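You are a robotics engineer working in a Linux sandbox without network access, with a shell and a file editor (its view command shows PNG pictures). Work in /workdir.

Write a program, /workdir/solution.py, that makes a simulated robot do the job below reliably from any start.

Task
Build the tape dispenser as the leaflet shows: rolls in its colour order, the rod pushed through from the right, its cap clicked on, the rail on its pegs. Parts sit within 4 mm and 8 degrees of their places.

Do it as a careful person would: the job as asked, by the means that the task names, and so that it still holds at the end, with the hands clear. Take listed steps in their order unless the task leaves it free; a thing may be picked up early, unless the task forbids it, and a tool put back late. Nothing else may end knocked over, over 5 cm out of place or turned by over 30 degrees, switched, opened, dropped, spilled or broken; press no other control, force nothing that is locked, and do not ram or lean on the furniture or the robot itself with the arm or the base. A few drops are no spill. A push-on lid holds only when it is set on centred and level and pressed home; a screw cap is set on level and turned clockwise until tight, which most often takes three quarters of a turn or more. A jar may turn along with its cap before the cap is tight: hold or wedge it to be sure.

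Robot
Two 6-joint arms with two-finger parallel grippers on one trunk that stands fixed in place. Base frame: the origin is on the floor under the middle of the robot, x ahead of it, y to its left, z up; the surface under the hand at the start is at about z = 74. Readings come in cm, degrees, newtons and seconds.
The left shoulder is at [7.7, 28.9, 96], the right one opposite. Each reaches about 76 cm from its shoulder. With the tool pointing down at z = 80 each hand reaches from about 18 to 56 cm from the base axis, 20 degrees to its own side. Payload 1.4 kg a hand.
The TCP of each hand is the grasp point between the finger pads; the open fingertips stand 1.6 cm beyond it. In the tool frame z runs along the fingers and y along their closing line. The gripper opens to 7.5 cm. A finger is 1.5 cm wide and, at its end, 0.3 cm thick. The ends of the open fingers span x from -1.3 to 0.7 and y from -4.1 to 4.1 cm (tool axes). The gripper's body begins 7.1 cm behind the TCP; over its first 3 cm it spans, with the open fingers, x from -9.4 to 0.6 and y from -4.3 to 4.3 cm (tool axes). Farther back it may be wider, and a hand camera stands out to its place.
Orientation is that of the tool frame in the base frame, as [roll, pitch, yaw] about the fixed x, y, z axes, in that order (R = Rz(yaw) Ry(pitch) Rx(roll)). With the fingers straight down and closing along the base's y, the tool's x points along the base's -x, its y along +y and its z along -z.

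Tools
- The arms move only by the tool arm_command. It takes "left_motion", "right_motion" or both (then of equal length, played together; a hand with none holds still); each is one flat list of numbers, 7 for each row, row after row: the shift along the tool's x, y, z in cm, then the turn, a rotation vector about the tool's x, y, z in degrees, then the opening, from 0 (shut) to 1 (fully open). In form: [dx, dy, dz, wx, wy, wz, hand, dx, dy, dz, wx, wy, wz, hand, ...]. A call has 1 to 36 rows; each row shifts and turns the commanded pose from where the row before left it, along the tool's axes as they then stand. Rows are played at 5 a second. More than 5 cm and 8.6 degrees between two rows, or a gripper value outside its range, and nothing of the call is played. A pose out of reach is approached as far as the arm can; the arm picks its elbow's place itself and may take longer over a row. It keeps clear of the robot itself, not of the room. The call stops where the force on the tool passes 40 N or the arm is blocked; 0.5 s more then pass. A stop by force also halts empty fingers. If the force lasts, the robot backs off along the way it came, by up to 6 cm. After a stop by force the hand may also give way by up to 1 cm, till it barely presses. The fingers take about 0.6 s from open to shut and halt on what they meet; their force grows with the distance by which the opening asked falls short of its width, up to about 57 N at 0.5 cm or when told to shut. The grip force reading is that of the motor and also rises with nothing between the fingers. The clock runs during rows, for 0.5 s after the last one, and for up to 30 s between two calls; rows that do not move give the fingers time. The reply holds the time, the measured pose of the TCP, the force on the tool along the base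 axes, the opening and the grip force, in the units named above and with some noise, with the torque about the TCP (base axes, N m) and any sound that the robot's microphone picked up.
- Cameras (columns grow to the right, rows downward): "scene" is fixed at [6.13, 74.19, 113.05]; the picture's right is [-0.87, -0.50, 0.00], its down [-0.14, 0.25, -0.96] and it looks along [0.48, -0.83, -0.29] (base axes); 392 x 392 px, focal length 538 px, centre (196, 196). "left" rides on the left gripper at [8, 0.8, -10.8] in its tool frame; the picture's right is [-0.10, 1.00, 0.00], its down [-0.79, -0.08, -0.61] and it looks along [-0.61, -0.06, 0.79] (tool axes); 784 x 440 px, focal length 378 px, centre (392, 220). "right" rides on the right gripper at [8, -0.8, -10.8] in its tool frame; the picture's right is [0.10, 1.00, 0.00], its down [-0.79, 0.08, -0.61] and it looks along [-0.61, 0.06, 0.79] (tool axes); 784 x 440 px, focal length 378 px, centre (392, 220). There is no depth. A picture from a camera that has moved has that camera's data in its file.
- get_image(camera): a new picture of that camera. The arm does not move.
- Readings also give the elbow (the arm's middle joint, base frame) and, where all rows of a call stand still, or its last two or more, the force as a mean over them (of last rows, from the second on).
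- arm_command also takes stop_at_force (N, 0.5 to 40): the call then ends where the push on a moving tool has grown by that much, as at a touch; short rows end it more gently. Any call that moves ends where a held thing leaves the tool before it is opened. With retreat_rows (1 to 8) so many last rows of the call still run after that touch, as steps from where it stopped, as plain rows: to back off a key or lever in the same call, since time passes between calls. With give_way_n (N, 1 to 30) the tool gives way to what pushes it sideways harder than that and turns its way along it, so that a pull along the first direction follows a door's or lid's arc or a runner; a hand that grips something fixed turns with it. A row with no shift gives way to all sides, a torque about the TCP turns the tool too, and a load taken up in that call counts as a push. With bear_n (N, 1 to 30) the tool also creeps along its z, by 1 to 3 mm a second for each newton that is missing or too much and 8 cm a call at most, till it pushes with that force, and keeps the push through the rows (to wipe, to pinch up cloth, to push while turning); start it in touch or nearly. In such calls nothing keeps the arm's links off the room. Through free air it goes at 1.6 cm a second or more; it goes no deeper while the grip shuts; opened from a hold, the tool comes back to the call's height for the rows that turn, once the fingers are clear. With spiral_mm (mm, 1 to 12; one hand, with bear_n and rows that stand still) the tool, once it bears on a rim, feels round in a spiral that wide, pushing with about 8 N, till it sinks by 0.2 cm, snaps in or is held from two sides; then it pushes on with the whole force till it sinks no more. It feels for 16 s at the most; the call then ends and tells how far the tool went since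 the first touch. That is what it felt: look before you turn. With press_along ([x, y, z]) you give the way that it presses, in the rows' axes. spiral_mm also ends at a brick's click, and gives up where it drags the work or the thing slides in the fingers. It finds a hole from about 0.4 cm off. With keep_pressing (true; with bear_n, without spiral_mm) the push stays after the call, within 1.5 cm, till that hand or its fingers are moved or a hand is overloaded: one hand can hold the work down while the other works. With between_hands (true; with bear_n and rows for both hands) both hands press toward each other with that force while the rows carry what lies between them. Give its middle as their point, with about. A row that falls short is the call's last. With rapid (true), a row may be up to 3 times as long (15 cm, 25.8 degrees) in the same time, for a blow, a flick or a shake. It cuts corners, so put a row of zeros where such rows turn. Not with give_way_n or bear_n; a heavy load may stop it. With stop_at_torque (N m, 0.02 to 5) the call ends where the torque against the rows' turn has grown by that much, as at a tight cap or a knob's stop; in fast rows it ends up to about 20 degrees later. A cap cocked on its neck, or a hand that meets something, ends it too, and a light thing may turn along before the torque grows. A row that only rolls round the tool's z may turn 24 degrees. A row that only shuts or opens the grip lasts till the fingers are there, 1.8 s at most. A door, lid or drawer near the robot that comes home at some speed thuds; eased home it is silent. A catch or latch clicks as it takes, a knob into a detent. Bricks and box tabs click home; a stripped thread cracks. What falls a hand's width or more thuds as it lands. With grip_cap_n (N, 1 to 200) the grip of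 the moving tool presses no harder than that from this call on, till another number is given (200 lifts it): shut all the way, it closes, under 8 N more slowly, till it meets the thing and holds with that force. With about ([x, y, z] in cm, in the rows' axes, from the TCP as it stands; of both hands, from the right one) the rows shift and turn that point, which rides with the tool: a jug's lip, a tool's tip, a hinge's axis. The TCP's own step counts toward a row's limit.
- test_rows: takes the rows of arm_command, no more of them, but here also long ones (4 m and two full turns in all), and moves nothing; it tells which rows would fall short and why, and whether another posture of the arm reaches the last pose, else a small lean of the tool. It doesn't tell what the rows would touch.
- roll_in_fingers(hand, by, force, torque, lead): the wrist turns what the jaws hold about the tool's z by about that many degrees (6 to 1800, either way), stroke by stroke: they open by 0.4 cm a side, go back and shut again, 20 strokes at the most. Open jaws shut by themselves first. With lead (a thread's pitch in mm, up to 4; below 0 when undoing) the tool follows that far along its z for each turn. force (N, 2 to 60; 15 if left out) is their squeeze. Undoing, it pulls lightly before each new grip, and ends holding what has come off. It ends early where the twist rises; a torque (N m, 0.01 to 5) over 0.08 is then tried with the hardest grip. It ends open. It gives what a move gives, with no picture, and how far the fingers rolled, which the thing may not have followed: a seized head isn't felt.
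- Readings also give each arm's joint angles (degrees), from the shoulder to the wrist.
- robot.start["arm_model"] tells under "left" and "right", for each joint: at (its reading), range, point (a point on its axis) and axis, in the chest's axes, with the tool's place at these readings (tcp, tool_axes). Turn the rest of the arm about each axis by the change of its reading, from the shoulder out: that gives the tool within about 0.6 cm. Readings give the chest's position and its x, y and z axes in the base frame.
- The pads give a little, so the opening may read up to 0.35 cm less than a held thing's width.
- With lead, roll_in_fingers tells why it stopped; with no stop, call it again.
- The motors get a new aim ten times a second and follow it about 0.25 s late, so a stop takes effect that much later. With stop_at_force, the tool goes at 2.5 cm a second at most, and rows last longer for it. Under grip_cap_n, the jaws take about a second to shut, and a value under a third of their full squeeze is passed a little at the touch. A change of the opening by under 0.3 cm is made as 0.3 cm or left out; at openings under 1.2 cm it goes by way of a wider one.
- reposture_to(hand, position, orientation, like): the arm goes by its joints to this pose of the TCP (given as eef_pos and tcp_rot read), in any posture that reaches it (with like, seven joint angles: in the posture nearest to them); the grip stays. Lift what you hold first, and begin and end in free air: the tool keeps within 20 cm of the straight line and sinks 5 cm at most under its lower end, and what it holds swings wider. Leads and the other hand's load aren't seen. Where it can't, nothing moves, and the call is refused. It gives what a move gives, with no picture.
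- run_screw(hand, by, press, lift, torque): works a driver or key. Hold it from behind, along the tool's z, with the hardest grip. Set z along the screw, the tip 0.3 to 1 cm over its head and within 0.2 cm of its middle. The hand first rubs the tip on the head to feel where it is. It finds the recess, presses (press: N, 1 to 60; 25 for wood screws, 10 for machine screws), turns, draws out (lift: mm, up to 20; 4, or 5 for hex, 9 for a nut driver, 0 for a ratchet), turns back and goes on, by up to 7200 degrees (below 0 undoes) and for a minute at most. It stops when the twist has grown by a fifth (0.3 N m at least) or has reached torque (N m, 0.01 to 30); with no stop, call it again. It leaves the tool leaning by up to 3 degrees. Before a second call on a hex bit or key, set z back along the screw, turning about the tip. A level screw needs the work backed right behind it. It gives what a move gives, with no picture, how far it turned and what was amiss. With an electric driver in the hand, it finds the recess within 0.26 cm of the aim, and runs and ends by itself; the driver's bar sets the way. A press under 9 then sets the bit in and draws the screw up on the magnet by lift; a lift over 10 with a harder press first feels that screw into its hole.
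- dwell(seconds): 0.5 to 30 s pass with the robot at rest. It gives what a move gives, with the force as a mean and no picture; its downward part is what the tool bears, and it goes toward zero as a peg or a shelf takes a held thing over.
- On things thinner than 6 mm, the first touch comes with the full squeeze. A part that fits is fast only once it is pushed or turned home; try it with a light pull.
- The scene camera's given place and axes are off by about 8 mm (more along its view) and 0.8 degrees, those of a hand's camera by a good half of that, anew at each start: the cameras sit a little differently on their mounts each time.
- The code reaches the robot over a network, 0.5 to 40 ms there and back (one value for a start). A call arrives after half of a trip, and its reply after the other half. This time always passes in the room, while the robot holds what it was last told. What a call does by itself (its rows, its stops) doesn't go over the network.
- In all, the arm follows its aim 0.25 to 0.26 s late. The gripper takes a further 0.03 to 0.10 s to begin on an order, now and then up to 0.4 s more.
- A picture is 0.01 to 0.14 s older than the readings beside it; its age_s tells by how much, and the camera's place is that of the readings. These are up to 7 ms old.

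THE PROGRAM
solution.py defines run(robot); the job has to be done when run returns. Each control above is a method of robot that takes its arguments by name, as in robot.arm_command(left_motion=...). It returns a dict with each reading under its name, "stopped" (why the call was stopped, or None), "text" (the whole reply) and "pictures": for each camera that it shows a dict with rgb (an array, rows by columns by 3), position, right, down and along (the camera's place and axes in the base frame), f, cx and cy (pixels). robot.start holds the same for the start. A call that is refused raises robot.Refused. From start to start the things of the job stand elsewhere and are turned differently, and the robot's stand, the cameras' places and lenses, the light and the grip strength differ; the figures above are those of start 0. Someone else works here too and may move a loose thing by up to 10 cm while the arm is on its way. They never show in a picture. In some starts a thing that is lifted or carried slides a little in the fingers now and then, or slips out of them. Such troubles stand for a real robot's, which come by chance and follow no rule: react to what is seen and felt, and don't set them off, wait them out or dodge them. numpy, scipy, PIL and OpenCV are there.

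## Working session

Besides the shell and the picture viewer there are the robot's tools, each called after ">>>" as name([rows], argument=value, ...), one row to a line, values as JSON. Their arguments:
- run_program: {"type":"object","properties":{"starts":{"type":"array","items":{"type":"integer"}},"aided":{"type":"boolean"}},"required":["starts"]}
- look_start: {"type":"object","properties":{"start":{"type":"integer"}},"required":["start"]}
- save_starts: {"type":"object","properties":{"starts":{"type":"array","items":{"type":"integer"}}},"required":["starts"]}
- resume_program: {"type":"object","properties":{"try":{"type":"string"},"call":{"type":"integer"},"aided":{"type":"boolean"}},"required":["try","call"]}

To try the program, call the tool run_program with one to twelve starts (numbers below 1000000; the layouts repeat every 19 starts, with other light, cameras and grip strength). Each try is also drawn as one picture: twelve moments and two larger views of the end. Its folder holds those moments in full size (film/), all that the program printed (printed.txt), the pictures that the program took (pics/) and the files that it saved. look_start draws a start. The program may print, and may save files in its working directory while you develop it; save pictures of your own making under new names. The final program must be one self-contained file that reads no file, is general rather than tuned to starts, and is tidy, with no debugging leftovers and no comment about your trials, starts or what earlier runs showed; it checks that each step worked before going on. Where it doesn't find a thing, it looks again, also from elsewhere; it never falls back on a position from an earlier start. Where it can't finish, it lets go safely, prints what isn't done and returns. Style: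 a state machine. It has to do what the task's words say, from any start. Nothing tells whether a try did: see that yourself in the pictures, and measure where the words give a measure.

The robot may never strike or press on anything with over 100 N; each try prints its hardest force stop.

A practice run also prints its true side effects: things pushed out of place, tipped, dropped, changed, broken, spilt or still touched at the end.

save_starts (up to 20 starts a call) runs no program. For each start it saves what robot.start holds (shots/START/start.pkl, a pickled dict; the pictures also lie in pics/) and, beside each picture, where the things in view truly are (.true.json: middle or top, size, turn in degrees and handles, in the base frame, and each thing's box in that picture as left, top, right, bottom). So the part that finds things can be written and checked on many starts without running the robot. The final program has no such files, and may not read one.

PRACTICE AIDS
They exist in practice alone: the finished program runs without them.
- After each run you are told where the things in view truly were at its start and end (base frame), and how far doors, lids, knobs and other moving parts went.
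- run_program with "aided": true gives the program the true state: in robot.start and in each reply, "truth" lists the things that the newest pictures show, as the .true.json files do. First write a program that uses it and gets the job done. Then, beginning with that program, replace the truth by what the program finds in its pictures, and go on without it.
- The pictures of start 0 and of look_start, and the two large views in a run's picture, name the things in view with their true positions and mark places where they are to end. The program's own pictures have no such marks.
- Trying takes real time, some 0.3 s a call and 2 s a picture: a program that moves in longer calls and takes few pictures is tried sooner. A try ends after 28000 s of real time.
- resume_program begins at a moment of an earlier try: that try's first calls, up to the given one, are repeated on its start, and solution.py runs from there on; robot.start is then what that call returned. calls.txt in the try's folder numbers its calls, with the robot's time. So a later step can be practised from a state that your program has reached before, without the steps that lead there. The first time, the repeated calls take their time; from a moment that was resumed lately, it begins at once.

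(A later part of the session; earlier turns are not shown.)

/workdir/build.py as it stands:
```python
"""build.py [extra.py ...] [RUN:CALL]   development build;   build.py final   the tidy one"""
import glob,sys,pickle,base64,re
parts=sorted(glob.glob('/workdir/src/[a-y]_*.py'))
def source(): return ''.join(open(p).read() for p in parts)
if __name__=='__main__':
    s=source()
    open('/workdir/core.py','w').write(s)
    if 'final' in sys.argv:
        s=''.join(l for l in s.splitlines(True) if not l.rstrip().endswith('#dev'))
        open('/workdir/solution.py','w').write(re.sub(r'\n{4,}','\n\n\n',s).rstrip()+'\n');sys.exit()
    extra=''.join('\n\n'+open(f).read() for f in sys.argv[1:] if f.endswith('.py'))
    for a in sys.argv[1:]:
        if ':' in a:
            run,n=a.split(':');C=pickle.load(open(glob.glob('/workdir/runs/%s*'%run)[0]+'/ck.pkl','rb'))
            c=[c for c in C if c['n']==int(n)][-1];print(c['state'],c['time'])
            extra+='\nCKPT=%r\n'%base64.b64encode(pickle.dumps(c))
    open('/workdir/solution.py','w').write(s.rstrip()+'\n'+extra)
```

```bash
cd /workdir && grep -c . runs/114_start508/log.txt && grep -n "TROUBLE\|^hold\|^final" runs/114_start508/log.txt | head -50; cp -r src src_bak14; python3 build.py final && python3 lint.py; wc -l solution.py; grep -n "note(\|tru(\|KEEP\|TRACE\|LOG\|#dev\|checkpoint" solution.py; cp solution.py final_115.py
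```

```text
447
16:hold [ 0.12  0.04 -0.17 -0.49  0.04 -0.22] 0.76 313
22:hold [-0.   -0.01  0.01  0.05 -0.    0.07] 0.71 316
202:hold [-0.   -0.02  0.04 -0.56  0.04  0.1 ] 0.98 52
212:hold [-0.   -0.02 -0.    0.24 -0.02  0.21] 0.98 52
260:final pink roll [-0.08  0.01 -0.01 -0.02  0.    0.05] 0.90 20
261:final yellow roll [-0.11  0.07  0.01 -0.08  0.01  0.1 ] 1.00 39
262:final green roll [-0.1   0.24 -0.01 -1.13  0.09 -0.34] 0.98 54
263:final blue roll [-0.11  0.06 -0.02 -0.25  0.02 -0.41] 0.79 38
264:final purple roll [-0.09  0.27 -0.01 -0.16  0.01 -0.05] 1.00 54
265:final rod [-0.04 -0.18  0.01 -0.24  0.02 -0.09] 1.00 25
266:final cap [ 0.03 -0.23  0.    0.1  -0.01  0.01] 1.00 59
267:final divider [ 0.01  0.23 -0.01 -4.16  0.31  0.01] 1.00 53
268:final divider [ 0.02  0.23 -0.02 -4.08  0.3  -0.07] 0.99 98
269:final divider [-0.01 -0.01  0.01  0.46 -0.01  0.28] 1.00 99
270:final divider [ 0.01  0.13 -0.   -2.19  0.17  0.19] 1.00 98
271:final divider [ 0.03 -0.   -0.03  0.13 -0.04 -0.19] 0.98 99
272:final divider [-0.   -0.25 -0.03  4.33 -0.31  0.15] 1.00 98
279:final pink roll [-0.08  0.01 -0.    0.14 -0.01 -0.27] 1.00 20
280:final yellow roll [-0.11  0.07  0.01 -0.22  0.02 -0.13] 1.00 39
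281:final green roll [-0.09  0.25 -0.03 -0.46  0.03 -0.47] 0.98 55
282:final blue roll [-0.08  0.26 -0.03 -0.29  0.02 -0.31] 1.00 56
283:final purple roll [-0.08  0.24 -0.01 -0.35  0.03 -0.18] 1.00 49
284:final rod [-0.04 -0.17  0.01 -0.37  0.03 -0.09] 1.00 26
285:final cap [ 0.03 -0.23  0.    0.11 -0.01  0.03] 1.00 59
286:final divider [ 0.01  0.22 -0.01 -4.08  0.32  0.03] 1.00 52
287:final divider [ 0.03  0.02 -0.02 -0.16 -0.01  0.07] 0.99 99
288:final divider [-0.02 -0.01  0.    0.35 -0.03  0.29] 1.00 99
289:final divider [ 0.01  0.13 -0.01 -2.21  0.17  0.21] 1.00 99
290:final divider [ 0.02  0.   -0.01 -0.05 -0.03 -0.12] 0.97 99
291:final divider [-0.   -0.24 -0.03  4.31 -0.33  0.13] 1.00 98
298:final pink roll [-0.07  0.01 -0.01  0.08 -0.01 -0.16] 0.90 20
299:final yellow roll [-0.1   0.06  0.   -0.02  0.    0.09] 1.00 54
300:final green roll [-0.08  0.24 -0.03 -0.19  0.02 -0.41] 1.00 55
301:final blue roll [-0.07  0.22 -0.04 -0.06  0.01 -0.13] 1.00 53
302:final purple roll [-0.08  0.23 -0.01 -0.42  0.03 -0.21] 1.00 49
303:final rod [-0.03 -0.18  0.01 -0.36  0.03 -0.08] 1.00 26
304:final cap [ 0.03 -0.25  0.    0.14 -0.01  0.02] 1.00 59
305:final divider [ 0.03  0.02  0.01 -0.24  0.06 -0.07] 1.00 62
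306:final divider [ 0.04  0.02 -0.02 -0.11 -0.    0.05] 1.00 99
307:final divider [ 0.01 -0.05 -0.01  0.87 -0.1   0.31] 0.99 99
308:final divider [ 0.02  0.13 -0.   -2.24  0.17  0.18] 1.00 99
309:final divider [ 0.03  0.01 -0.01 -0.16  0.02 -0.15] 0.98 99
310:final divider [-0.01 -0.27 -0.02  4.81 -0.35  0.15] 0.99 98
317:final pink roll [-0.08 -0.2  -0.02  0.33 -0.02  0.07] 0.98 53
318:final yellow roll [-0.11  0.12  0.01  0.16 -0.01 -0.2 ] 1.00 27
319:final green roll [-0.1   0.26 -0.01 -0.37  0.03  0.28] 1.00 52
320:final blue roll [-0.08  0.22 -0.04 -0.18  0.01 -0.14] 1.00 53
321:final purple roll [-0.12  0.01  0.01 -0.19  0.01  0.27] 1.00 19
322:final rod [-0.02 -0.07  0.   -0.2   0.02 -0.04] 1.00 26
323:final cap [ 0.02 -0.12  0.    0.07 -0.    0.02] 1.00 50
unused local candidates score
undefined set() 2374 lines
2374 solution.py
```

```bash
cd /workdir && cat off.py; cat o98.py | head -30; cat fin.py
```

```text
import numpy as np,sys
def show(name,base,yaw,div,rolls,rod,rail,cap):
    a=np.radians(yaw+90);R=np.array([[np.cos(a),-np.sin(a)],[np.sin(a),np.cos(a)]])
    f=lambda p:(np.array(p[:2])-base)@R
    sl=3.42*(2.5-np.arange(6));cr=3.42*(2-np.arange(5))
    d=np.array([f(p) for p in div])-np.c_[np.full(6,1.2),sl]
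    r=np.array([f(p) for p in rolls])-np.c_[np.full(5,1.2),cr]
    np.set_printoptions(precision=2,suppress=True,linewidth=200)
    print(name,'div',d[:,1],'rolls',r[:,1],'rod',f(rod)-(1.2,-0.3),'cap',f(cap)-(1.2,9.95),'rail',f(rail)-(-3.6,0),'rod-cap %.2f'%np.linalg.norm(np.array(cap)-rod))
from off import show
show(172,(33.3,1.9),-96,[(35.3,10.2),(35,6.9),(34.7,3.5),(34.4,.1),(34.1,-3.3),(33.7,-6.6)],[(35.1,8.6),(34.8,5.1),(34.5,2),(34.2,-1.4),(33.9,-4.8)],(34.6,1.4),(29.7,2.2),(35.6,11.6))
show(173,(36.7,2.9),-94,[(38.5,11.3),(38.2,7.8),(38.1,4.5),(37.8,1.1),(37.5,-2.3),(37.3,-5.7)],[(38.4,9.3),(38.2,6.2),(37.9,3),(37.7,-.4),(37.4,-3.8)],(37.9,2.4),(33.2,3.1),(38.6,12.7))
show(174,(37.6,3.3),-95,[(39.5,11.6),(39.2,8.3),(39,4.9),(38.7,1.5),(38.4,-1.9),(38.1,-5.3)],[(39.4,10),(39.1,6.6),(38.8,3.4),(38.6,0),(38.3,-3.4)],(38.9,2.8),(34.1,3.6),(39.6,13))
show(175,(27.8,3.9),-94,[(29.5,12.3),(29.3,9),(29.1,5.6),(28.9,2.1),(28.7,-1.2),(28.5,-4.7)],[(29.4,10.7),(29.2,7.4),(29,4.1),(28.8,.3),(28.6,-2.7)],(29.1,3.4),(24.2,4.1),(29.8,13.7))
show(176,(31,2),-93,[(32.7,10.4),(32.5,7),(32.3,3.6),(32.1,.3),(31.9,-3.2),(31.7,-6.6)],[(32.6,8.6),(32.3,5.4),(32.1,2.1),(32,-1.2),(31.7,-4.7)],(32.3,1.5),(27.3,2.2),(32.9,11.7))
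show(177,(38.3,2),-95,[(40.2,10.3),(39.9,6.9),(39.7,3.6),(39.4,.2),(39.1,-3.2),(38.8,-6.6)],[(40.1,8.6),(39.8,5.4),(39.6,2.1),(39.3,-1.3),(38.9,-4.7)],(39.6,1.4),(34.8,2.3),(40.4,11.6))
show(178,(30.5,1.9),-94,[(32.4,10.3),(32.1,6.9),(31.8,3.6),(31.6,.2),(31.3,-3.2),(31.1,-6.6)],[(32.2,8.8),(32,5.4),(31.7,2.1),(31.4,-1.4),(31.2,-4.9)],(31.7,1.4),(26.9,2.2),(32.5,11.6))
show(179,(33.7,2.8),-92,[(35.3,11.1),(35.2,7.8),(35.1,4.5),(34.9,1.1),(34.8,-2.3),(34.6,-5.7)],[(35.2,9.5),(35.1,6.3),(35,2.8),(34.8,-.4),(34.7,-3.8)],(35.1,2.5),(30.1,2.9),(35.5,12.7))
show(180,(32.4,2.5),-94,[(34.2,10.7),(34,7.5),(33.8,4.1),(33.5,.7),(33.2,-2.6),(32.9,-6.1)],[(34.1,9.1),(33.9,5.9),(33.6,2.6),(33.3,-.8),(33.1,-4.2)],(33.7,1.9),(28.8,2.8),(34.4,12.1))
show(181,(32,2.3),-95,[(34,10.6),(33.7,7.3),(33.4,4),(33.1,.5),(32.8,-2.8),(32.5,-6.2)],[(33.8,9.1),(33.5,5.7),(33.2,2.4),(32.9,-1),(32.6,-4.4)],(33.3,1.7),(28.4,2.6),(34.2,12))
show(182,(33.1,3.7),-95,[(35,12),(34.7,8.7),(34.5,5.3),(34.2,1.9),(33.9,-1.5),(33.6,-4.9)],[(34.8,10.3),(34.6,7.1),(34.3,3.8),(34,.4),(33.8,-3)],(34.4,3.3),(29.5,4),(35.2,13.5))
show(183,(32.5,2.8),-94,[(34.3,11.2),(34,7.9),(33.8,4.5),(33.5,1.1),(33.4,-2.4),(33.2,-5.6)],[(34.1,9.6),(33.9,6.3),(33.7,2.9),(33.5,-.4),(33.2,-3.9)],(33.7,2.3),(28.9,3.1),(34.2,12.6))
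import glob,re,sys
for d in sorted(sum([glob.glob('runs/%s*'%r) for r in sys.argv[1:]],[])):
    L=[l for l in open(d+'/log.txt').read().split('\n') if l.startswith('final')]
    last={}
    k=max([i for i,l in enumerate(L) if 'pink' in l],default=None)
    if k is None: continue
    out=[]
    for l in L[k:]:
        n=[float(x) for x in re.findall(r'-?\d+\.?\d*',l)]
        out.append('%s %.2f'%(l.split()[1][:3],n[1])+('/%.1f'%n[3] if 'div' in l else ''))
    print(d[5:],' '.join(out).replace('0.','.').replace('div ',''))
```

>>> run_program(starts=[461,508,600,601,602,603,604,605,606,607,608,609])

```text
start 461: the program ran to its end; ended at 1101 s after 652 calls; force stops 0; side effects: none; picture: runs/115_start461/film.png
truly, at the start (base frame, cm): dispenser base middle [49.4, 2.8, 76.8], turned -178.0 degrees; divider middle [49.0, 33.1, 78.5], turned -89.0 degrees; divider middle [49.1, 29.1, 78.5], turned -89.0 degrees; divider middle [49.2, 25.1, 78.5], turned -89.0 degrees; divider middle [49.2, 21.1, 78.5], turned -89.0 degrees; divider middle [49.3, 17.1, 78.5], turned -89.0 degrees; divider middle [49.4, 13.1, 78.5], turned -89.0 degrees; washi tape middle [36.8, -32.9, 77.2], turned -175.0 degrees; washi tape middle [37.0, -44.0, 77.2], turned -175.0 degrees; washi tape middle [36.6, -21.7, 77.2], turned -175.0 degrees; washi tape middle [36.9, -38.4, 77.2], turned -175.0 degrees; washi tape middle [36.7, -27.3, 77.2], turned -175.0 degrees; dispenser rod middle [54.8, -32.0, 76.2], turned -94.0 degrees; front rail middle [32.9, -9.7, 76.3], turned -89.0 degrees; end cap middle [36.3, 16.8, 76.2], turned -89.0 degrees; blue project board middle [41.7, -5.5, 75.1], turned -89.0 degrees
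truly, at the end (base frame, cm): dispenser base middle [30.7, 3.2, 76.8], turned -94.0 degrees; divider middle [32.5, 11.6, 80.0], turned 86.0 degrees; divider middle [32.3, 8.2, 80.0], turned -94.0 degrees; divider middle [32.1, 4.8, 80.0], turned -93.0 degrees; divider middle [31.9, 1.4, 80.0], turned -94.0 degrees; divider middle [31.7, -1.9, 80.0], turned -94.0 degrees; divider middle [31.4, -5.4, 80.0], turned -94.0 degrees; washi tape middle [32.3, 9.7, 79.8], turned 176.0 degrees; washi tape middle [32.2, 6.7, 79.8], turned 176.0 degrees; washi tape middle [31.9, 3.3, 79.8], turned -3.0 degrees; washi tape middle [31.7, 0.0, 79.8], turned -4.0 degrees; washi tape middle [31.5, -3.5, 79.8], turned -4.0 degrees; dispenser rod middle [32.0, 2.8, 79.8], turned -4.0 degrees; front rail middle [27.1, 3.4, 79.0], turned -93.0 degrees; end cap middle [32.7, 13.0, 79.8], turned -4.0 degrees; blue project board middle [41.8, -5.5, 75.1], turned -89.0 degrees
The dispenser is built.

start 508: the program ran to its end; ended at 1001 s after 623 calls; force stops 0; side effects: none; picture: runs/115_start508/film.png
truly, at the start (base frame, cm): dispenser base middle [43.4, -3.4, 76.8], turned 103.0 degrees; divider middle [40.6, 30.1, 78.5], turned -90.0 degrees; divider middle [40.6, 26.1, 78.5], turned -90.0 degrees; divider middle [40.6, 22.1, 78.5], turned -90.0 degrees; divider middle [40.6, 18.1, 78.5], turned -90.0 degrees; divider middle [40.6, 14.1, 78.5], turned -90.0 degrees; divider middle [40.6, 10.1, 78.5], turned -90.0 degrees; washi tape middle [27.1, -35.6, 77.2], turned -178.0 degrees; washi tape middle [27.1, -46.8, 77.2], turned -178.0 degrees; washi tape middle [27.1, -24.4, 77.2], turned -178.0 degrees; washi tape middle [27.1, -41.2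, 77.2], turned -178.0 degrees; washi tape middle [27.1, -30.0, 77.2], turned -178.0 degrees; dispenser rod middle [45.1, -35.1, 76.2], turned -98.0 degrees; front rail middle [24.5, -2.9, 76.3], turned 66.0 degrees; end cap middle [27.6, 14.1, 76.2], turned -90.0 degrees; blue project board middle [32.6, -8.4, 75.1], turned -90.0 degrees
truly, at the end (base frame, cm): dispenser base middle [29.5, 0.5, 76.8], turned -95.0 degrees; divider middle [31.4, 8.8, 80.0], turned -95.0 degrees; divider middle [31.2, 5.4, 80.0], turned -95.0 degrees; divider middle [30.9, 2.1, 80.0], turned -95.0 degrees; divider middle [30.6, -1.3, 80.0], turned -94.0 degrees; divider middle [30.3, -4.7, 80.0], turned -94.0 degrees; divider middle [30.1, -8.0, 80.0], turned -95.0 degrees; washi tape middle [31.2, 7.0, 79.8], turned -5.0 degrees; washi tape middle [31.0, 3.6, 79.8], turned -5.0 degrees; washi tape middle [30.7, 0.6, 79.8], turned -5.0 degrees; washi tape middle [30.5, -2.8, 79.8], turned -5.0 degrees; washi tape middle [30.2, -6.2, 79.8], turned -5.0 degrees; dispenser rod middle [30.8, 0.0, 79.8], turned -4.0 degrees; front rail middle [25.9, 0.8, 79.0], turned 85.0 degrees; end cap middle [31.6, 10.2, 79.8], turned -4.0 degrees; blue project board middle [32.7, -8.2, 75.1], turned -90.0 degrees
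The dispenser is built.

start 600: the program ran to its end; ended at 1009 s after 599 calls; force stops 0; side effects: none; picture: runs/115_start600/film.png
truly, at the start (base frame, cm): dispenser base middle [38.6, 6.0, 76.8], turned -90.0 degrees; divider middle [41.3, 43.0, 78.5], turned -90.0 degrees; divider middle [41.3, 39.0, 78.5], turned -90.0 degrees; divider middle [41.3, 35.0, 78.5], turned -90.0 degrees; divider middle [41.3, 31.0, 78.5], turned -90.0 degrees; divider middle [41.3, 27.0, 78.5], turned -90.0 degrees; divider middle [41.3, 23.0, 78.5], turned -90.0 degrees; washi tape middle [27.7, -22.7, 77.2], turned -180.0 degrees; washi tape middle [27.7, -33.9, 77.2], turned -180.0 degrees; washi tape middle [27.8, -11.5, 77.2], turned -180.0 degrees; washi tape middle [27.7, -28.3, 77.2], turned -180.0 degrees; washi tape middle [27.8, -17.1, 77.2], turned -180.0 degrees; dispenser rod middle [45.7, -22.2, 76.2], turned -91.0 degrees; front rail middle [23.0, 17.5, 76.3], turned -81.0 degrees; end cap middle [28.3, 27.0, 76.2], turned -90.0 degrees; blue project board middle [33.3, 4.5, 75.1], turned -90.0 degrees
truly, at the end (base frame, cm): dispenser base middle [33.0, 3.3, 76.8], turned -95.0 degrees; divider middle [34.9, 11.6, 80.0], turned 85.0 degrees; divider middle [34.6, 8.3, 80.0], turned 85.0 degrees; divider middle [34.4, 4.9, 80.0], turned 86.0 degrees; divider middle [34.1, 1.6, 80.0], turned -95.0 degrees; divider middle [33.8, -1.8, 80.0], turned -94.0 degrees; divider middle [33.5, -5.2, 80.0], turned -94.0 degrees; washi tape middle [34.7, 10.0, 79.8], turned -5.0 degrees; washi tape middle [34.5, 6.8, 79.8], turned 175.0 degrees; washi tape middle [34.2, 3.5, 79.8], turned 175.0 degrees; washi tape middle [34.0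, 0.0, 79.8], turned 175.0 degrees; washi tape middle [33.6, -3.4, 79.8], turned 175.0 degrees; dispenser rod middle [34.3, 2.8, 79.8], turned -5.0 degrees; front rail middle [29.4, 3.6, 79.0], turned -95.0 degrees; end cap middle [35.1, 13.0, 79.8], turned 176.0 degrees; folded teal t-shirt middle [49.5, -53.2, 77.1], turned -89.0 degrees
The dispenser is built.

start 601: the program ran to its end; ended at 1012 s after 589 calls; force stops 0; side effects: none; picture: runs/115_start601/film.png
truly, at the start (base frame, cm): dispenser base middle [37.3, 4.8, 76.8], turned -23.0 degrees; divider middle [40.2, 38.1, 78.5], turned -90.0 degrees; divider middle [40.2, 34.1, 78.5], turned -90.0 degrees; divider middle [40.2, 30.1, 78.5], turned -90.0 degrees; divider middle [40.2, 26.1, 78.5], turned -90.0 degrees; divider middle [40.3, 22.1, 78.5], turned -90.0 degrees; divider middle [40.3, 18.1, 78.5], turned -90.0 degrees; washi tape middle [27.1, -27.7, 77.2], turned -178.0 degrees; washi tape middle [27.1, -38.9, 77.2], turned -178.0 degrees; washi tape middle [27.0, -16.5, 77.2], turned -178.0 degrees; washi tape middle [27.1, -33.3, 77.2], turned -178.0 degrees; washi tape middle [27.0, -22.1, 77.2], turned -178.0 degrees; dispenser rod middle [45.1, -27.1, 76.2], turned -93.0 degrees; front rail middle [21.4, -5.8, 76.3], turned -97.0 degrees; end cap middle [27.3, 22.0, 76.2], turned -90.0 degrees; blue project board middle [32.4, -0.5, 75.1], turned -90.0 degrees
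truly, at the end (base frame, cm): dispenser base middle [32.6, 2.4, 76.8], turned -93.0 degrees; divider middle [34.3, 10.8, 80.0], turned 87.0 degrees; divider middle [34.1, 7.5, 80.0], turned -93.0 degrees; divider middle [33.9, 4.1, 80.0], turned -93.0 degrees; divider middle [33.7, 0.7, 80.0], turned -92.0 degrees; divider middle [33.6, -2.7, 80.0], turned -93.0 degrees; divider middle [33.3, -6.1, 80.0], turned -93.0 degrees; washi tape middle [34.2, 9.3, 79.8], turned 177.0 degrees; washi tape middle [34.0, 5.9, 79.8], turned 177.0 degrees; washi tape middle [33.8, 2.6, 79.8], turned -3.0 degrees; washi tape middle [33.6, -0.9, 79.8], turned 177.0 degrees; washi tape middle [33.4, -4.2, 79.8], turned -3.0 degrees; dispenser rod middle [33.9, 1.9, 79.8], turned -4.0 degrees; front rail middle [29.0, 2.6, 79.0], turned -93.0 degrees; end cap middle [34.5, 12.1, 79.8], turned -4.0 degrees; folded teal t-shirt middle [49.6, -63.2, 77.1], turned -89.0 degrees
place_base: the base is not where it was
The dispenser is built.

start 602: the program ran to its end; ended at 978 s after 551 calls; force stops 0; side effects: none; picture: runs/115_start602/film.png
truly, at the start (base frame, cm): dispenser base middle [34.2, 10.3, 76.8], turned 125.0 degrees; divider middle [38.6, 48.8, 78.5], turned -90.0 degrees; divider middle [38.6, 44.8, 78.5], turned -90.0 degrees; divider middle [38.6, 40.8, 78.5], turned -90.0 degrees; divider middle [38.6, 36.8, 78.5], turned -90.0 degrees; divider middle [38.6, 32.8, 78.5], turned -90.0 degrees; divider middle [38.6, 28.8, 78.5], turned -90.0 degrees; washi tape middle [25.1, -16.9, 77.2], turned 179.0 degrees; washi tape middle [25.1, -28.1, 77.2], turned 179.0 degrees; washi tape middle [25.1, -5.7, 77.2], turned 179.0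 degrees; washi tape middle [25.1, -22.5, 77.2], turned 179.0 degrees; washi tape middle [25.1, -11.3, 77.2], turned 179.0 degrees; dispenser rod middle [43.1, -16.4, 76.2], turned -92.0 degrees; front rail middle [22.1, 11.8, 76.3], turned -90.0 degrees; end cap middle [25.6, 32.8, 76.2], turned -90.0 degrees; blue project board middle [30.6, 10.3, 75.1], turned -90.0 degrees
truly, at the end (base frame, cm): dispenser base middle [35.6, 2.6, 76.8], turned -94.0 degrees; divider middle [37.5, 10.9, 80.0], turned 86.0 degrees; divider middle [37.3, 7.6, 80.0], turned 86.0 degrees; divider middle [37.0, 4.3, 80.0], turned 85.0 degrees; divider middle [36.7, 0.8, 80.0], turned 86.0 degrees; divider middle [36.5, -2.6, 80.0], turned -94.0 degrees; divider middle [36.2, -6.0, 80.0], turned -94.0 degrees; washi tape middle [37.4, 9.4, 79.8], turned -4.0 degrees; washi tape middle [37.1, 6.0, 79.8], turned -4.0 degrees; washi tape middle [36.9, 2.7, 79.8], turned -4.0 degrees; washi tape middle [36.6, -0.7, 79.8], turned -4.0 degrees; washi tape middle [36.3, -4.1, 79.8], turned -4.0 degrees; dispenser rod middle [36.9, 2.1, 79.8], turned -5.0 degrees; front rail middle [32.1, 2.9, 79.0], turned -95.0 degrees; end cap middle [37.7, 12.3, 79.8], turned 176.0 degrees; folded teal t-shirt middle [49.5, -48.2, 77.1], turned -89.0 degrees
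The dispenser is built.

start 603: the program ran to its end; ended at 947 s after 571 calls; force stops 0; side effects: none; picture: runs/115_start603/film.png
truly, at the start (base frame, cm): dispenser base middle [43.4, -3.4, 76.8], turned 103.0 degrees; divider middle [40.6, 30.1, 78.5], turned -90.0 degrees; divider middle [40.6, 26.1, 78.5], turned -90.0 degrees; divider middle [40.6, 22.1, 78.5], turned -90.0 degrees; divider middle [40.6, 18.1, 78.5], turned -90.0 degrees; divider middle [40.6, 14.1, 78.5], turned -90.0 degrees; divider middle [40.6, 10.1, 78.5], turned -90.0 degrees; washi tape middle [27.1, -35.6, 77.2], turned -178.0 degrees; washi tape middle [27.1, -46.8, 77.2], turned -178.0 degrees; washi tape middle [27.1, -24.4, 77.2], turned -178.0 degrees; washi tape middle [27.1, -41.2, 77.2], turned -178.0 degrees; washi tape middle [27.1, -30.0, 77.2], turned -178.0 degrees; dispenser rod middle [45.1, -35.1, 76.2], turned -98.0 degrees; front rail middle [24.5, -2.9, 76.3], turned 66.0 degrees; end cap middle [27.6, 14.1, 76.2], turned -90.0 degrees; blue project board middle [32.6, -8.4, 75.1], turned -90.0 degrees
truly, at the end (base frame, cm): dispenser base middle [29.4, 0.7, 76.8], turned -94.0 degrees; divider middle [31.2, 9.0, 80.0], turned -94.0 degrees; divider middle [31.0, 5.7, 80.0], turned -94.0 degrees; divider middle [30.7, 2.3, 80.0], turned -93.0 degrees; divider middle [30.5, -1.1, 80.0], turned -94.0 degrees; divider middle [30.2, -4.5, 80.0], turned -94.0 degrees; divider middle [30.0, -7.9, 80.0], turned -94.0 degrees; washi tape middle [31.1, 7.2, 79.8], turned -4.0 degrees; washi tape middle [30.9, 4.1, 79.8], turned -4.0 degrees; washi tape middle [30.5, 0.5, 79.8], turned -3.0 degrees; washi tape middle [30.4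, -2.6, 79.8], turned -4.0 degrees; washi tape middle [30.1, -6.0, 79.8], turned -4.0 degrees; dispenser rod middle [30.7, 0.1, 79.8], turned -4.0 degrees; front rail middle [25.8, 0.9, 79.0], turned 85.0 degrees; end cap middle [31.4, 10.3, 79.8], turned -4.0 degrees; blue project board middle [32.6, -8.3, 75.1], turned -90.0 degrees
The dispenser is built.

start 604: the program ran to its end; ended at 1317 s after 550 calls; force stops 0; side effects: none; picture: runs/115_start604/film.png
truly, at the start (base frame, cm): dispenser base middle [37.6, 13.8, 76.8], turned 99.0 degrees; divider middle [40.2, 51.6, 78.5], turned -90.0 degrees; divider middle [40.2, 47.6, 78.5], turned -90.0 degrees; divider middle [40.2, 43.6, 78.5], turned -90.0 degrees; divider middle [40.2, 39.6, 78.5], turned -90.0 degrees; divider middle [40.2, 35.6, 78.5], turned -90.0 degrees; divider middle [40.2, 31.6, 78.5], turned -90.0 degrees; washi tape middle [26.8, -14.1, 77.2], turned 179.0 degrees; washi tape middle [26.8, -25.3, 77.2], turned 179.0 degrees; washi tape middle [26.8, -2.9, 77.2], turned 179.0 degrees; washi tape middle [26.8, -19.7, 77.2], turned 179.0 degrees; washi tape middle [26.8, -8.5, 77.2], turned 179.0 degrees; dispenser rod middle [44.8, -13.6, 76.2], turned -93.0 degrees; front rail middle [21.2, 14.3, 76.3], turned -63.0 degrees; end cap middle [27.2, 35.6, 76.2], turned -90.0 degrees; blue project board middle [32.2, 13.1, 75.1], turned -90.0 degrees
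truly, at the end (base frame, cm): dispenser base middle [37.0, 3.2, 76.8], turned -95.0 degrees; divider middle [38.9, 11.6, 80.0], turned 86.0 degrees; divider middle [38.6, 8.5, 80.0], turned 85.0 degrees; divider middle [38.3, 4.5, 80.0], turned 85.0 degrees; divider middle [38.1, 1.1, 80.0], turned 85.0 degrees; divider middle [37.7, -2.3, 80.0], turned 85.0 degrees; divider middle [37.5, -5.7, 80.0], turned -95.0 degrees; washi tape middle [26.8, -14.1, 77.2], turned 174.0 degrees; washi tape middle [37.9, -0.5, 79.8], turned -4.0 degrees; washi tape middle [37.6, -3.9, 79.8], turned -4.0 degrees; dispenser rod middle [44.8, -13.6, 76.2], turned -92.0 degrees; front rail middle [21.2, 14.3, 76.3], turned -63.0 degrees; end cap middle [27.2, 35.6, 76.2], turned -90.0 degrees; folded teal t-shirt middle [49.6, -48.2, 77.1], turned -89.0 degrees; blue project board middle [32.2, 13.1, 75.1], turned -90.0 degrees; folded teal t-shirt middle [49.9, -47.8, 75.0], turned -91.0 degrees
place_base: the base is not where it was
place_base: the base is not in the fingers
set_roll: the yellow roll is not in the fingers
survey: the yellow roll is not to be seen
survey: the yellow roll is not to be seen
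survey: the yellow roll is not to be seen
survey: the yellow roll is not to be seen
survey: the yellow roll is not to be seen
survey: the yellow roll is not to be seen
Not done: the pink roll is not built in; the yellow roll is not built in; the rod is not built in; the cap is not built in; the rail is not built in; the rod is not home; the cap is not clicked on.

start 605: the program ran to its end; ended at 959 s after 567 calls; force stops 0; side effects: none; picture: runs/115_start605/film.png
truly, at the start (base frame, cm): dispenser base middle [39.3, 12.4, 76.8], turned -75.0 degrees; divider middle [39.0, 48.8, 78.5], turned -89.0 degrees; divider middle [39.1, 44.8, 78.5], turned -89.0 degrees; divider middle [39.2, 40.8, 78.5], turned -89.0 degrees; divider middle [39.3, 36.8, 78.5], turned -89.0 degrees; divider middle [39.4, 32.8, 78.5], turned -89.0 degrees; divider middle [39.5, 28.8, 78.5], turned -89.0 degrees; washi tape middle [27.1, -17.2, 77.2], turned -179.0 degrees; washi tape middle [27.4, -28.4, 77.2], turned -179.0 degrees; washi tape middle [26.8, -6.0, 77.2], turned -179.0 degrees; washi tape middle [27.2, -22.8, 77.2], turned -179.0 degrees; washi tape middle [26.9, -11.6, 77.2], turned -179.0 degrees; dispenser rod middle [45.1, -16.2, 76.2], turned -94.0 degrees; front rail middle [26.3, 6.3, 76.3], turned 97.0 degrees; end cap middle [26.4, 32.5, 76.2], turned -89.0 degrees; blue project board middle [31.9, 10.1, 75.1], turned -89.0 degrees
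truly, at the end (base frame, cm): dispenser base middle [36.9, 3.2, 76.8], turned -93.0 degrees; divider middle [38.7, 11.6, 80.0], turned 87.0 degrees; divider middle [38.5, 8.2, 80.0], turned 87.0 degrees; divider middle [38.3, 4.8, 80.0], turned 87.0 degrees; divider middle [38.1, 1.5, 80.0], turned 87.0 degrees; divider middle [37.9, -1.9, 80.0], turned -93.0 degrees; divider middle [37.7, -5.4, 80.0], turned -93.0 degrees; washi tape middle [38.5, 10.1, 79.8], turned -3.0 degrees; washi tape middle [38.4, 6.6, 79.8], turned -3.0 degrees; washi tape middle [38.1, 3.0, 79.8], turned -3.0 degrees; washi tape middle [38.0, -0.2, 79.8], turned -3.0 degrees; washi tape middle [37.8, -3.5, 79.8], turned 177.0 degrees; dispenser rod middle [38.3, 2.7, 79.8], turned -3.0 degrees; front rail middle [33.3, 3.4, 79.0], turned 86.0 degrees; end cap middle [38.9, 12.9, 79.8], turned -3.0 degrees; folded teal t-shirt middle [49.5, -48.2, 77.1], turned -89.0 degrees
The dispenser is built.

start 606: the program ran to its end; ended at 970 s after 587 calls; force stops 0; side effects: none; picture: runs/115_start606/film.png
truly, at the start (base frame, cm): dispenser base middle [43.2, -5.8, 76.8], turned 71.0 degrees; divider middle [45.6, 29.0, 78.5], turned -89.0 degrees; divider middle [45.7, 25.0, 78.5], turned -89.0 degrees; divider middle [45.7, 21.0, 78.5], turned -89.0 degrees; divider middle [45.8, 17.0, 78.5], turned -89.0 degrees; divider middle [45.8, 13.0, 78.5], turned -89.0 degrees; divider middle [45.9, 9.0, 78.5], turned -89.0 degrees; washi tape middle [32.9, -36.8, 77.2], turned -179.0 degrees; washi tape middle [33.0, -48.0, 77.2], turned -179.0 degrees; washi tape middle [32.8, -25.6, 77.2], turned -179.0 degrees; washi tape middle [33.0, -42.4, 77.2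], turned -179.0 degrees; washi tape middle [32.8, -31.2, 77.2], turned -179.0 degrees; dispenser rod middle [50.9, -36.1, 76.2], turned -93.0 degrees; front rail middle [31.7, -11.7, 76.3], turned -93.0 degrees; end cap middle [32.8, 12.9, 76.2], turned -89.0 degrees; blue project board middle [38.1, -9.6, 75.1], turned -89.0 degrees
truly, at the end (base frame, cm): dispenser base middle [32.2, 0.4, 76.8], turned -93.0 degrees; divider middle [34.0, 8.8, 80.0], turned -93.0 degrees; divider middle [33.8, 5.4, 80.0], turned -93.0 degrees; divider middle [33.6, 2.1, 80.0], turned -93.0 degrees; divider middle [33.4, -1.4, 80.0], turned -93.0 degrees; divider middle [33.2, -4.7, 80.0], turned -93.0 degrees; divider middle [33.0, -8.1, 80.0], turned -93.0 degrees; washi tape middle [33.8, 6.9, 79.8], turned -3.0 degrees; washi tape middle [33.7, 3.9, 79.8], turned -3.0 degrees; washi tape middle [33.4, 0.6, 79.8], turned 177.0 degrees; washi tape middle [33.3, -2.9, 79.8], turned 177.0 degrees; washi tape middle [33.1, -6.2, 79.8], turned 177.0 degrees; dispenser rod middle [33.6, 0.0, 79.8], turned -3.0 degrees; front rail middle [28.7, 0.6, 79.0], turned -94.0 degrees; end cap middle [34.1, 10.2, 79.8], turned -3.0 degrees; blue project board middle [38.1, -9.4, 75.1], turned -89.0 degrees
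The dispenser is built.

start 607: the program ran to its end; ended at 1041 s after 638 calls; force stops 0; side effects: none; picture: runs/115_start607/film.png
truly, at the start (base frame, cm): dispenser base middle [43.8, -12.8, 76.8], turned -91.0 degrees; divider middle [41.0, 29.1, 78.5], turned -91.0 degrees; divider middle [41.0, 25.1, 78.5], turned -91.0 degrees; divider middle [41.0, 21.1, 78.5], turned -91.0 degrees; divider middle [40.9, 17.1, 78.5], turned -91.0 degrees; divider middle [40.9, 13.1, 78.5], turned -91.0 degrees; divider middle [40.8, 9.1, 78.5], turned -91.0 degrees; washi tape middle [26.9, -36.5, 77.2], turned 175.0 degrees; washi tape middle [26.8, -47.7, 77.2], turned 175.0 degrees; washi tape middle [27.0, -25.3, 77.2], turned 175.0 degrees; washi tape middle [26.9, -42.1, 77.2], turned 175.0 degrees; washi tape middle [27.0, -30.9, 77.2], turned 175.0 degrees; dispenser rod middle [44.9, -36.2, 76.2], turned -98.0 degrees; front rail middle [21.9, -6.3, 76.3], turned 102.0 degrees; end cap middle [27.9, 13.2, 76.2], turned -91.0 degrees; blue project board middle [32.7, -9.3, 75.1], turned -91.0 degrees
truly, at the end (base frame, cm): dispenser base middle [29.4, -0.3, 76.8], turned -96.0 degrees; divider middle [31.5, 8.1, 80.0], turned -95.0 degrees; divider middle [31.2, 4.7, 80.0], turned -96.0 degrees; divider middle [30.8, 1.3, 80.0], turned -96.0 degrees; divider middle [30.5, -2.1, 80.0], turned -96.0 degrees; divider middle [30.2, -5.5, 80.0], turned -96.0 degrees; divider middle [29.8, -8.8, 80.0], turned -95.0 degrees; washi tape middle [31.3, 6.2, 79.8], turned 174.0 degrees; washi tape middle [30.9, 3.1, 79.8], turned 174.0 degrees; washi tape middle [30.6, -0.2, 79.8], turned -6.0 degrees; washi tape middle [30.3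, -3.6, 79.8], turned -6.0 degrees; washi tape middle [30.0, -7.0, 79.8], turned -6.0 degrees; dispenser rod middle [30.7, -0.7, 79.8], turned -6.0 degrees; front rail middle [25.8, 0.0, 79.0], turned 84.0 degrees; end cap middle [31.7, 9.5, 79.8], turned -5.0 degrees; blue project board middle [32.7, -9.2, 75.1], turned -91.0 degrees
The dispenser is built.

start 608: the program ran to its end; ended at 977 s after 589 calls; force stops 0; side effects: none; picture: runs/115_start608/film.png
truly, at the start (base frame, cm): dispenser base middle [50.5, 1.6, 76.8], turned -95.0 degrees; divider middle [48.8, 33.8, 78.5], turned -89.0 degrees; divider middle [48.9, 29.8, 78.5], turned -89.0 degrees; divider middle [48.9, 25.8, 78.5], turned -89.0 degrees; divider middle [49.0, 21.8, 78.5], turned -89.0 degrees; divider middle [49.0, 17.8, 78.5], turned -89.0 degrees; divider middle [49.0, 13.8, 78.5], turned -89.0 degrees; washi tape middle [36.0, -32.1, 77.2], turned -176.0 degrees; washi tape middle [36.1, -43.3, 77.2], turned -176.0 degrees; washi tape middle [35.9, -20.9, 77.2], turned -176.0 degrees; washi tape middle [36.0, -37.7, 77.2], turned -176.0 degrees; washi tape middle [35.9, -26.5, 77.2], turned -176.0 degrees; dispenser rod middle [54.0, -31.4, 76.2], turned -96.0 degrees; front rail middle [37.8, 2.1, 76.3], turned 106.0 degrees; end cap middle [36.0, 17.6, 76.2], turned -89.0 degrees; blue project board middle [41.2, -4.8, 75.1], turned -89.0 degrees
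truly, at the end (base frame, cm): dispenser base middle [32.3, 2.0, 76.8], turned -93.0 degrees; divider middle [34.0, 10.5, 80.0], turned -93.0 degrees; divider middle [33.8, 7.0, 80.0], turned -93.0 degrees; divider middle [33.6, 3.7, 80.0], turned -93.0 degrees; divider middle [33.5, 0.3, 80.0], turned -93.0 degrees; divider middle [33.3, -3.1, 80.0], turned -93.0 degrees; divider middle [33.1, -6.5, 80.0], turned -93.0 degrees; washi tape middle [33.9, 8.5, 79.8], turned -3.0 degrees; washi tape middle [33.7, 5.4, 79.8], turned -3.0 degrees; washi tape middle [33.5, 2.2, 79.8], turned -3.0 degrees; washi tape middle [33.4, -1.2, 79.8], turned 177.0 degrees; washi tape middle [33.1, -4.6, 79.8], turned -3.0 degrees; dispenser rod middle [33.6, 1.8, 79.8], turned 177.0 degrees; front rail middle [28.7, 2.2, 79.0], turned -93.0 degrees; end cap middle [34.1, 12.0, 79.8], turned 177.0 degrees; blue project board middle [41.2, -4.7, 75.1], turned -89.0 degrees
The dispenser is built.

start 609: the program ran to its end; ended at 914 s after 535 calls; force stops 0; side effects: none; picture: runs/115_start609/film.png
truly, at the start (base frame, cm): dispenser base middle [38.3, -3.0, 76.8], turned 150.0 degrees; divider middle [40.3, 35.0, 78.5], turned -91.0 degrees; divider middle [40.3, 31.0, 78.5], turned -91.0 degrees; divider middle [40.2, 27.0, 78.5], turned -91.0 degrees; divider middle [40.2, 23.0, 78.5], turned -91.0 degrees; divider middle [40.1, 19.0, 78.5], turned -91.0 degrees; divider middle [40.1, 15.0, 78.5], turned -91.0 degrees; washi tape middle [25.9, -30.5, 77.2], turned 178.0 degrees; washi tape middle [25.8, -41.7, 77.2], turned 178.0 degrees; washi tape middle [26.1, -19.3, 77.2], turned 178.0 degrees; washi tape middle [25.9, -36.1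, 77.2], turned 178.0 degrees; washi tape middle [26.0, -24.9, 77.2], turned 178.0 degrees; dispenser rod middle [43.9, -30.3, 76.2], turned -95.0 degrees; front rail middle [23.3, -1.8, 76.3], turned -91.0 degrees; end cap middle [27.1, 19.2, 76.2], turned -91.0 degrees; blue project board middle [31.8, -3.4, 75.1], turned -91.0 degrees
truly, at the end (base frame, cm): dispenser base middle [33.2, 1.8, 76.8], turned -95.0 degrees; divider middle [35.1, 10.2, 80.0], turned 85.0 degrees; divider middle [34.8, 6.8, 80.0], turned -95.0 degrees; divider middle [34.5, 3.4, 80.0], turned -95.0 degrees; divider middle [34.3, 0.0, 80.0], turned -95.0 degrees; divider middle [34.0, -3.3, 80.0], turned -95.0 degrees; divider middle [33.7, -6.7, 80.0], turned -95.0 degrees; washi tape middle [35.0, 8.5, 79.8], turned 175.0 degrees; washi tape middle [34.7, 5.3, 79.8], turned -5.0 degrees; washi tape middle [34.4, 1.9, 79.8], turned -5.0 degrees; washi tape middle [34.1, -1.5, 79.8], turned -5.0 degrees; washi tape middle [33.8, -4.8, 79.8], turned -5.0 degrees; dispenser rod middle [34.5, 1.4, 79.8], turned -5.0 degrees; front rail middle [29.6, 2.2, 79.0], turned -95.0 degrees; end cap middle [35.3, 11.7, 79.8], turned -5.0 degrees; blue project board middle [31.8, -3.3, 75.1], turned -91.0 degrees
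The dispenser is built.
```

View /workdir/runs/115_start604/film.png

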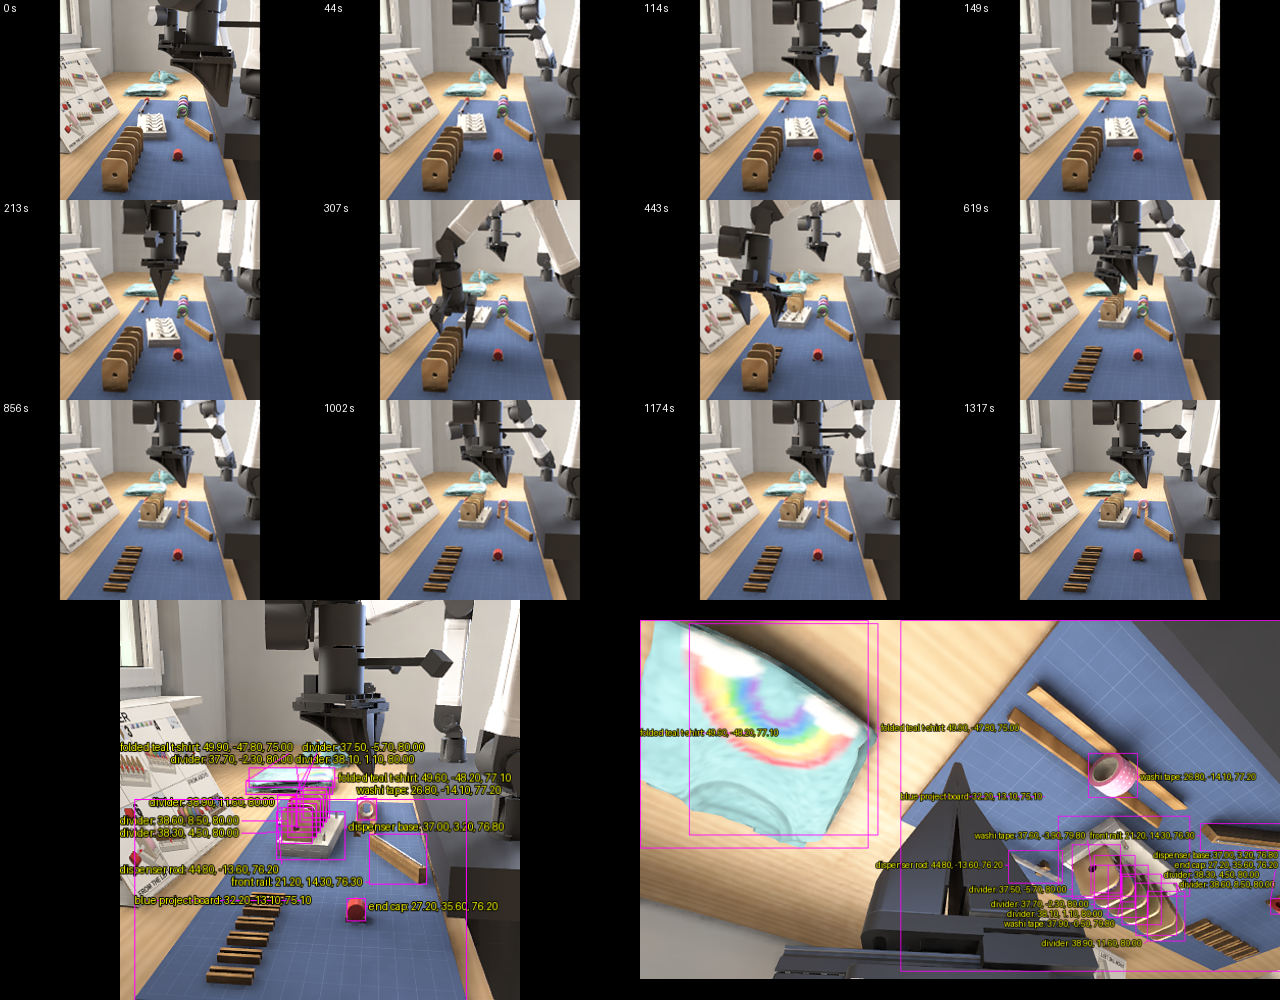

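```bash
cd /workdir; ls runs/115_start604 runs/115_start604/film; ls runs/115_start604/pics | wc -l; cat runs/115_start604/printed.txt; grep -n -i "left the\|thud\|stopped\|sound" runs/115_start604/calls.txt | head -20; sed -n 195,290p runs/115_start604/calls.txt | cut -c1-170
```

```text
runs/115_start604:
calls.txt
film
film.png
pics
printed.txt
solution.py

runs/115_start604/film:
00_0s.png
01_44s.png
02_114s.png
03_149s.png
04_213s.png
05_307s.png
06_443s.png
07_619s.png
08_856s.png
09_1002s.png
10_1174s.png
11_1317s.png
388
place_base: the base is not where it was
place_base: the base is not in the fingers
set_roll: the yellow roll is not in the fingers
survey: the yellow roll is not to be seen
survey: the yellow roll is not to be seen
survey: the yellow roll is not to be seen
survey: the yellow roll is not to be seen
survey: the yellow roll is not to be seen
survey: the yellow roll is not to be seen
Not done: the pink roll is not built in; the yellow roll is not built in; the rod is not built in; the cap is not built in; the rail is not built in; the rod is not home; the cap is not clicked on.
195 485.5 s arm_command
196 488.1 s arm_command
197 488.1 s get_image
198 490.6 s arm_command
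199 492.6 s arm_command
200 493.9 s arm_command
201 495.5 s arm_command
202 503.6 s arm_command
203 507.7 s arm_command
204 507.8 s get_image
205 510.1 s arm_command
206 512.5 s arm_command
207 514.8 s arm_command
208 517.2 s arm_command
209 519.5 s arm_command
210 519.5 s get_image
211 522.1 s arm_command
212 522.1 s get_image
213 524.7 s arm_command
214 524.7 s get_image
215 527.1 s arm_command
216 527.8 s arm_command
217 528.8 s arm_command
218 530.9 s arm_command
219 531.0 s get_image
220 539.2 s arm_command
221 541.8 s arm_command
222 541.8 s get_image
223 544.4 s arm_command
224 546.3 s arm_command
225 547.9 s arm_command
226 549.4 s arm_command
227 557.4 s arm_command
228 561.6 s arm_command
229 561.6 s get_image
230 564.4 s arm_command
231 566.8 s arm_command
232 566.8 s get_image
233 569.4 s arm_command
234 571.7 s arm_command
235 574.0 s arm_command
236 576.4 s arm_command
237 576.4 s get_image
238 579.0 s arm_command
239 581.4 s arm_command
240 581.4 s get_image
241 583.8 s arm_command
242 584.5 s arm_command
243 585.6 s arm_command
244 587.8 s arm_command
245 587.8 s get_image
246 592.4 s arm_command
247 597.7 s arm_command
248 597.7 s get_image
249 600.3 s arm_command
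250 601.8 s arm_command
251 603.8 s arm_command
252 605.3 s arm_command
253 609.3 s arm_command
254 609.3 s get_image
255 612.0 s arm_command
256 612.0 s get_image
257 615.8 s arm_command
258 617.8 s arm_command
259 618.5 s arm_command
260 619.4 s arm_command
261 621.0 s arm_command
262 621.0 s get_image
263 625.2 s arm_command
264 625.3 s get_image
265 627.8 s arm_command
266 629.1 s arm_command
267 631.1 s arm_command
268 632.6 s arm_command
269 637.4 s arm_command
270 637.4 s get_image
271 640.1 s arm_command
272 640.1 s get_image
273 643.9 s arm_command
274 645.9 s arm_command
275 646.6 s arm_command
276 647.6 s arm_command
277 649.1 s arm_command
278 649.1 s get_image
279 652.5 s arm_command
280 652.6 s get_image
281 655.1 s arm_command
282 656.5 s arm_command
283 658.4 s arm_command
284 660.0 s arm_command
285 664.0 s arm_command
286 664.0 s get_image
287 666.6 s arm_command
288 669.0 s arm_command
289 669.0 s get_image
290 672.6 s arm_command
```

```bash
cd /workdir && sed -n 290,345p runs/115_start604/calls.txt | cut -c1-100 | paste - - -; ls runs/115_start604/pics | grep png | sed -n 78,125p | paste - - - - - -; cat mont.py
```

```text
290 672.6 s arm_command	291 674.6 s arm_command	292 675.3 s arm_command
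293 677.1 s arm_command	294 678.6 s arm_command	295 678.7 s get_image
296 684.3 s arm_command	297 684.4 s get_image	298 687.1 s arm_command
299 688.6 s arm_command	300 690.6 s arm_command	301 692.1 s arm_command
302 698.5 s arm_command	303 698.6 s get_image	304 701.1 s arm_command
305 703.4 s arm_command	306 703.5 s get_image	307 707.2 s arm_command
308 708.3 s arm_command	309 710.3 s arm_command	310 716.8 s arm_command
311 719.4 s arm_command	312 719.4 s get_image	313 724.0 s arm_command
314 724.0 s get_image	315 728.6 s arm_command	316 728.7 s get_image
317 733.2 s arm_command	318 733.3 s get_image	319 738.7 s arm_command
320 738.7 s get_image	321 741.2 s arm_command	322 747.1 s arm_command
323 747.1 s get_image	324 751.7 s arm_command	325 751.7 s get_image
326 756.5 s arm_command	327 756.6 s get_image	328 761.3 s arm_command
329 761.4 s get_image	330 766.7 s arm_command	331 766.8 s get_image
332 770.3 s arm_command	333 779.4 s arm_command	334 779.4 s get_image
335 782.6 s arm_command	336 782.6 s get_image	337 785.6 s arm_command
338 785.6 s get_image	339 789.1 s arm_command	340 789.2 s get_image
341 792.7 s arm_command	342 796.4 s arm_command	343 796.4 s get_image
344 799.5 s arm_command	345 799.6 s get_image	
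312_right.png	318_right.png	321_right.png	327_right.png	330_right.png	336_right.png
338_right.png	345_right.png	348_right.png	354_left.png	357_left.png	359_left.png
361_left.png	363_left.png	366_right.png	368_right.png	370_right.png	372_right.png
375_right.png	378_left.png	380_left.png	382_left.png	384_left.png	387_right.png
389_right.png	391_right.png	393_right.png	397_left.png	399_left.png	401_left.png
403_left.png	405_left.png	408_right.png	411_right.png	413_right.png	415_right.png
417_right.png	420_left.png	422_left.png	424_left.png	426_left.png	429_right.png
432_right.png	434_right.png	436_right.png	439_left.png	441_left.png	443_left.png
import sys
from PIL import Image, ImageDraw
def mont(files,out,cols,scale=1.0,labels=None):
    ims=[Image.open(f).convert('RGB') if isinstance(f,str) else f for f in files]
    ims=[i.resize((int(i.width*scale),int(i.height*scale)),Image.LANCZOS) for i in ims]
    w=max(i.width for i in ims);h=max(i.height for i in ims)
    rows=(len(ims)+cols-1)//cols
    M=Image.new('RGB',(w*cols,h*rows))
    for k,i in enumerate(ims):
        M.paste(i,((k%cols)*w,(k//cols)*h))
        if labels: ImageDraw.Draw(M).text(((k%cols)*w+3,(k//cols)*h+3),str(labels[k]),fill=(255,0,0))
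    M.save(out)
if __name__=='__main__':
    fs=sys.argv[4:]
    mont(fs,sys.argv[1],int(sys.argv[2]),float(sys.argv[3]),[f.split('/')[-1] for f in fs])
```

```bash
cd /workdir/runs/115_start604/pics && python3 /workdir/mont.py /workdir/v/a.png 2 1.0 345_right.png 348_right.png 354_left.png 357_left.png 366_right.png 368_right.png 378_left.png 380_left.png
```

```text
(no output)
```

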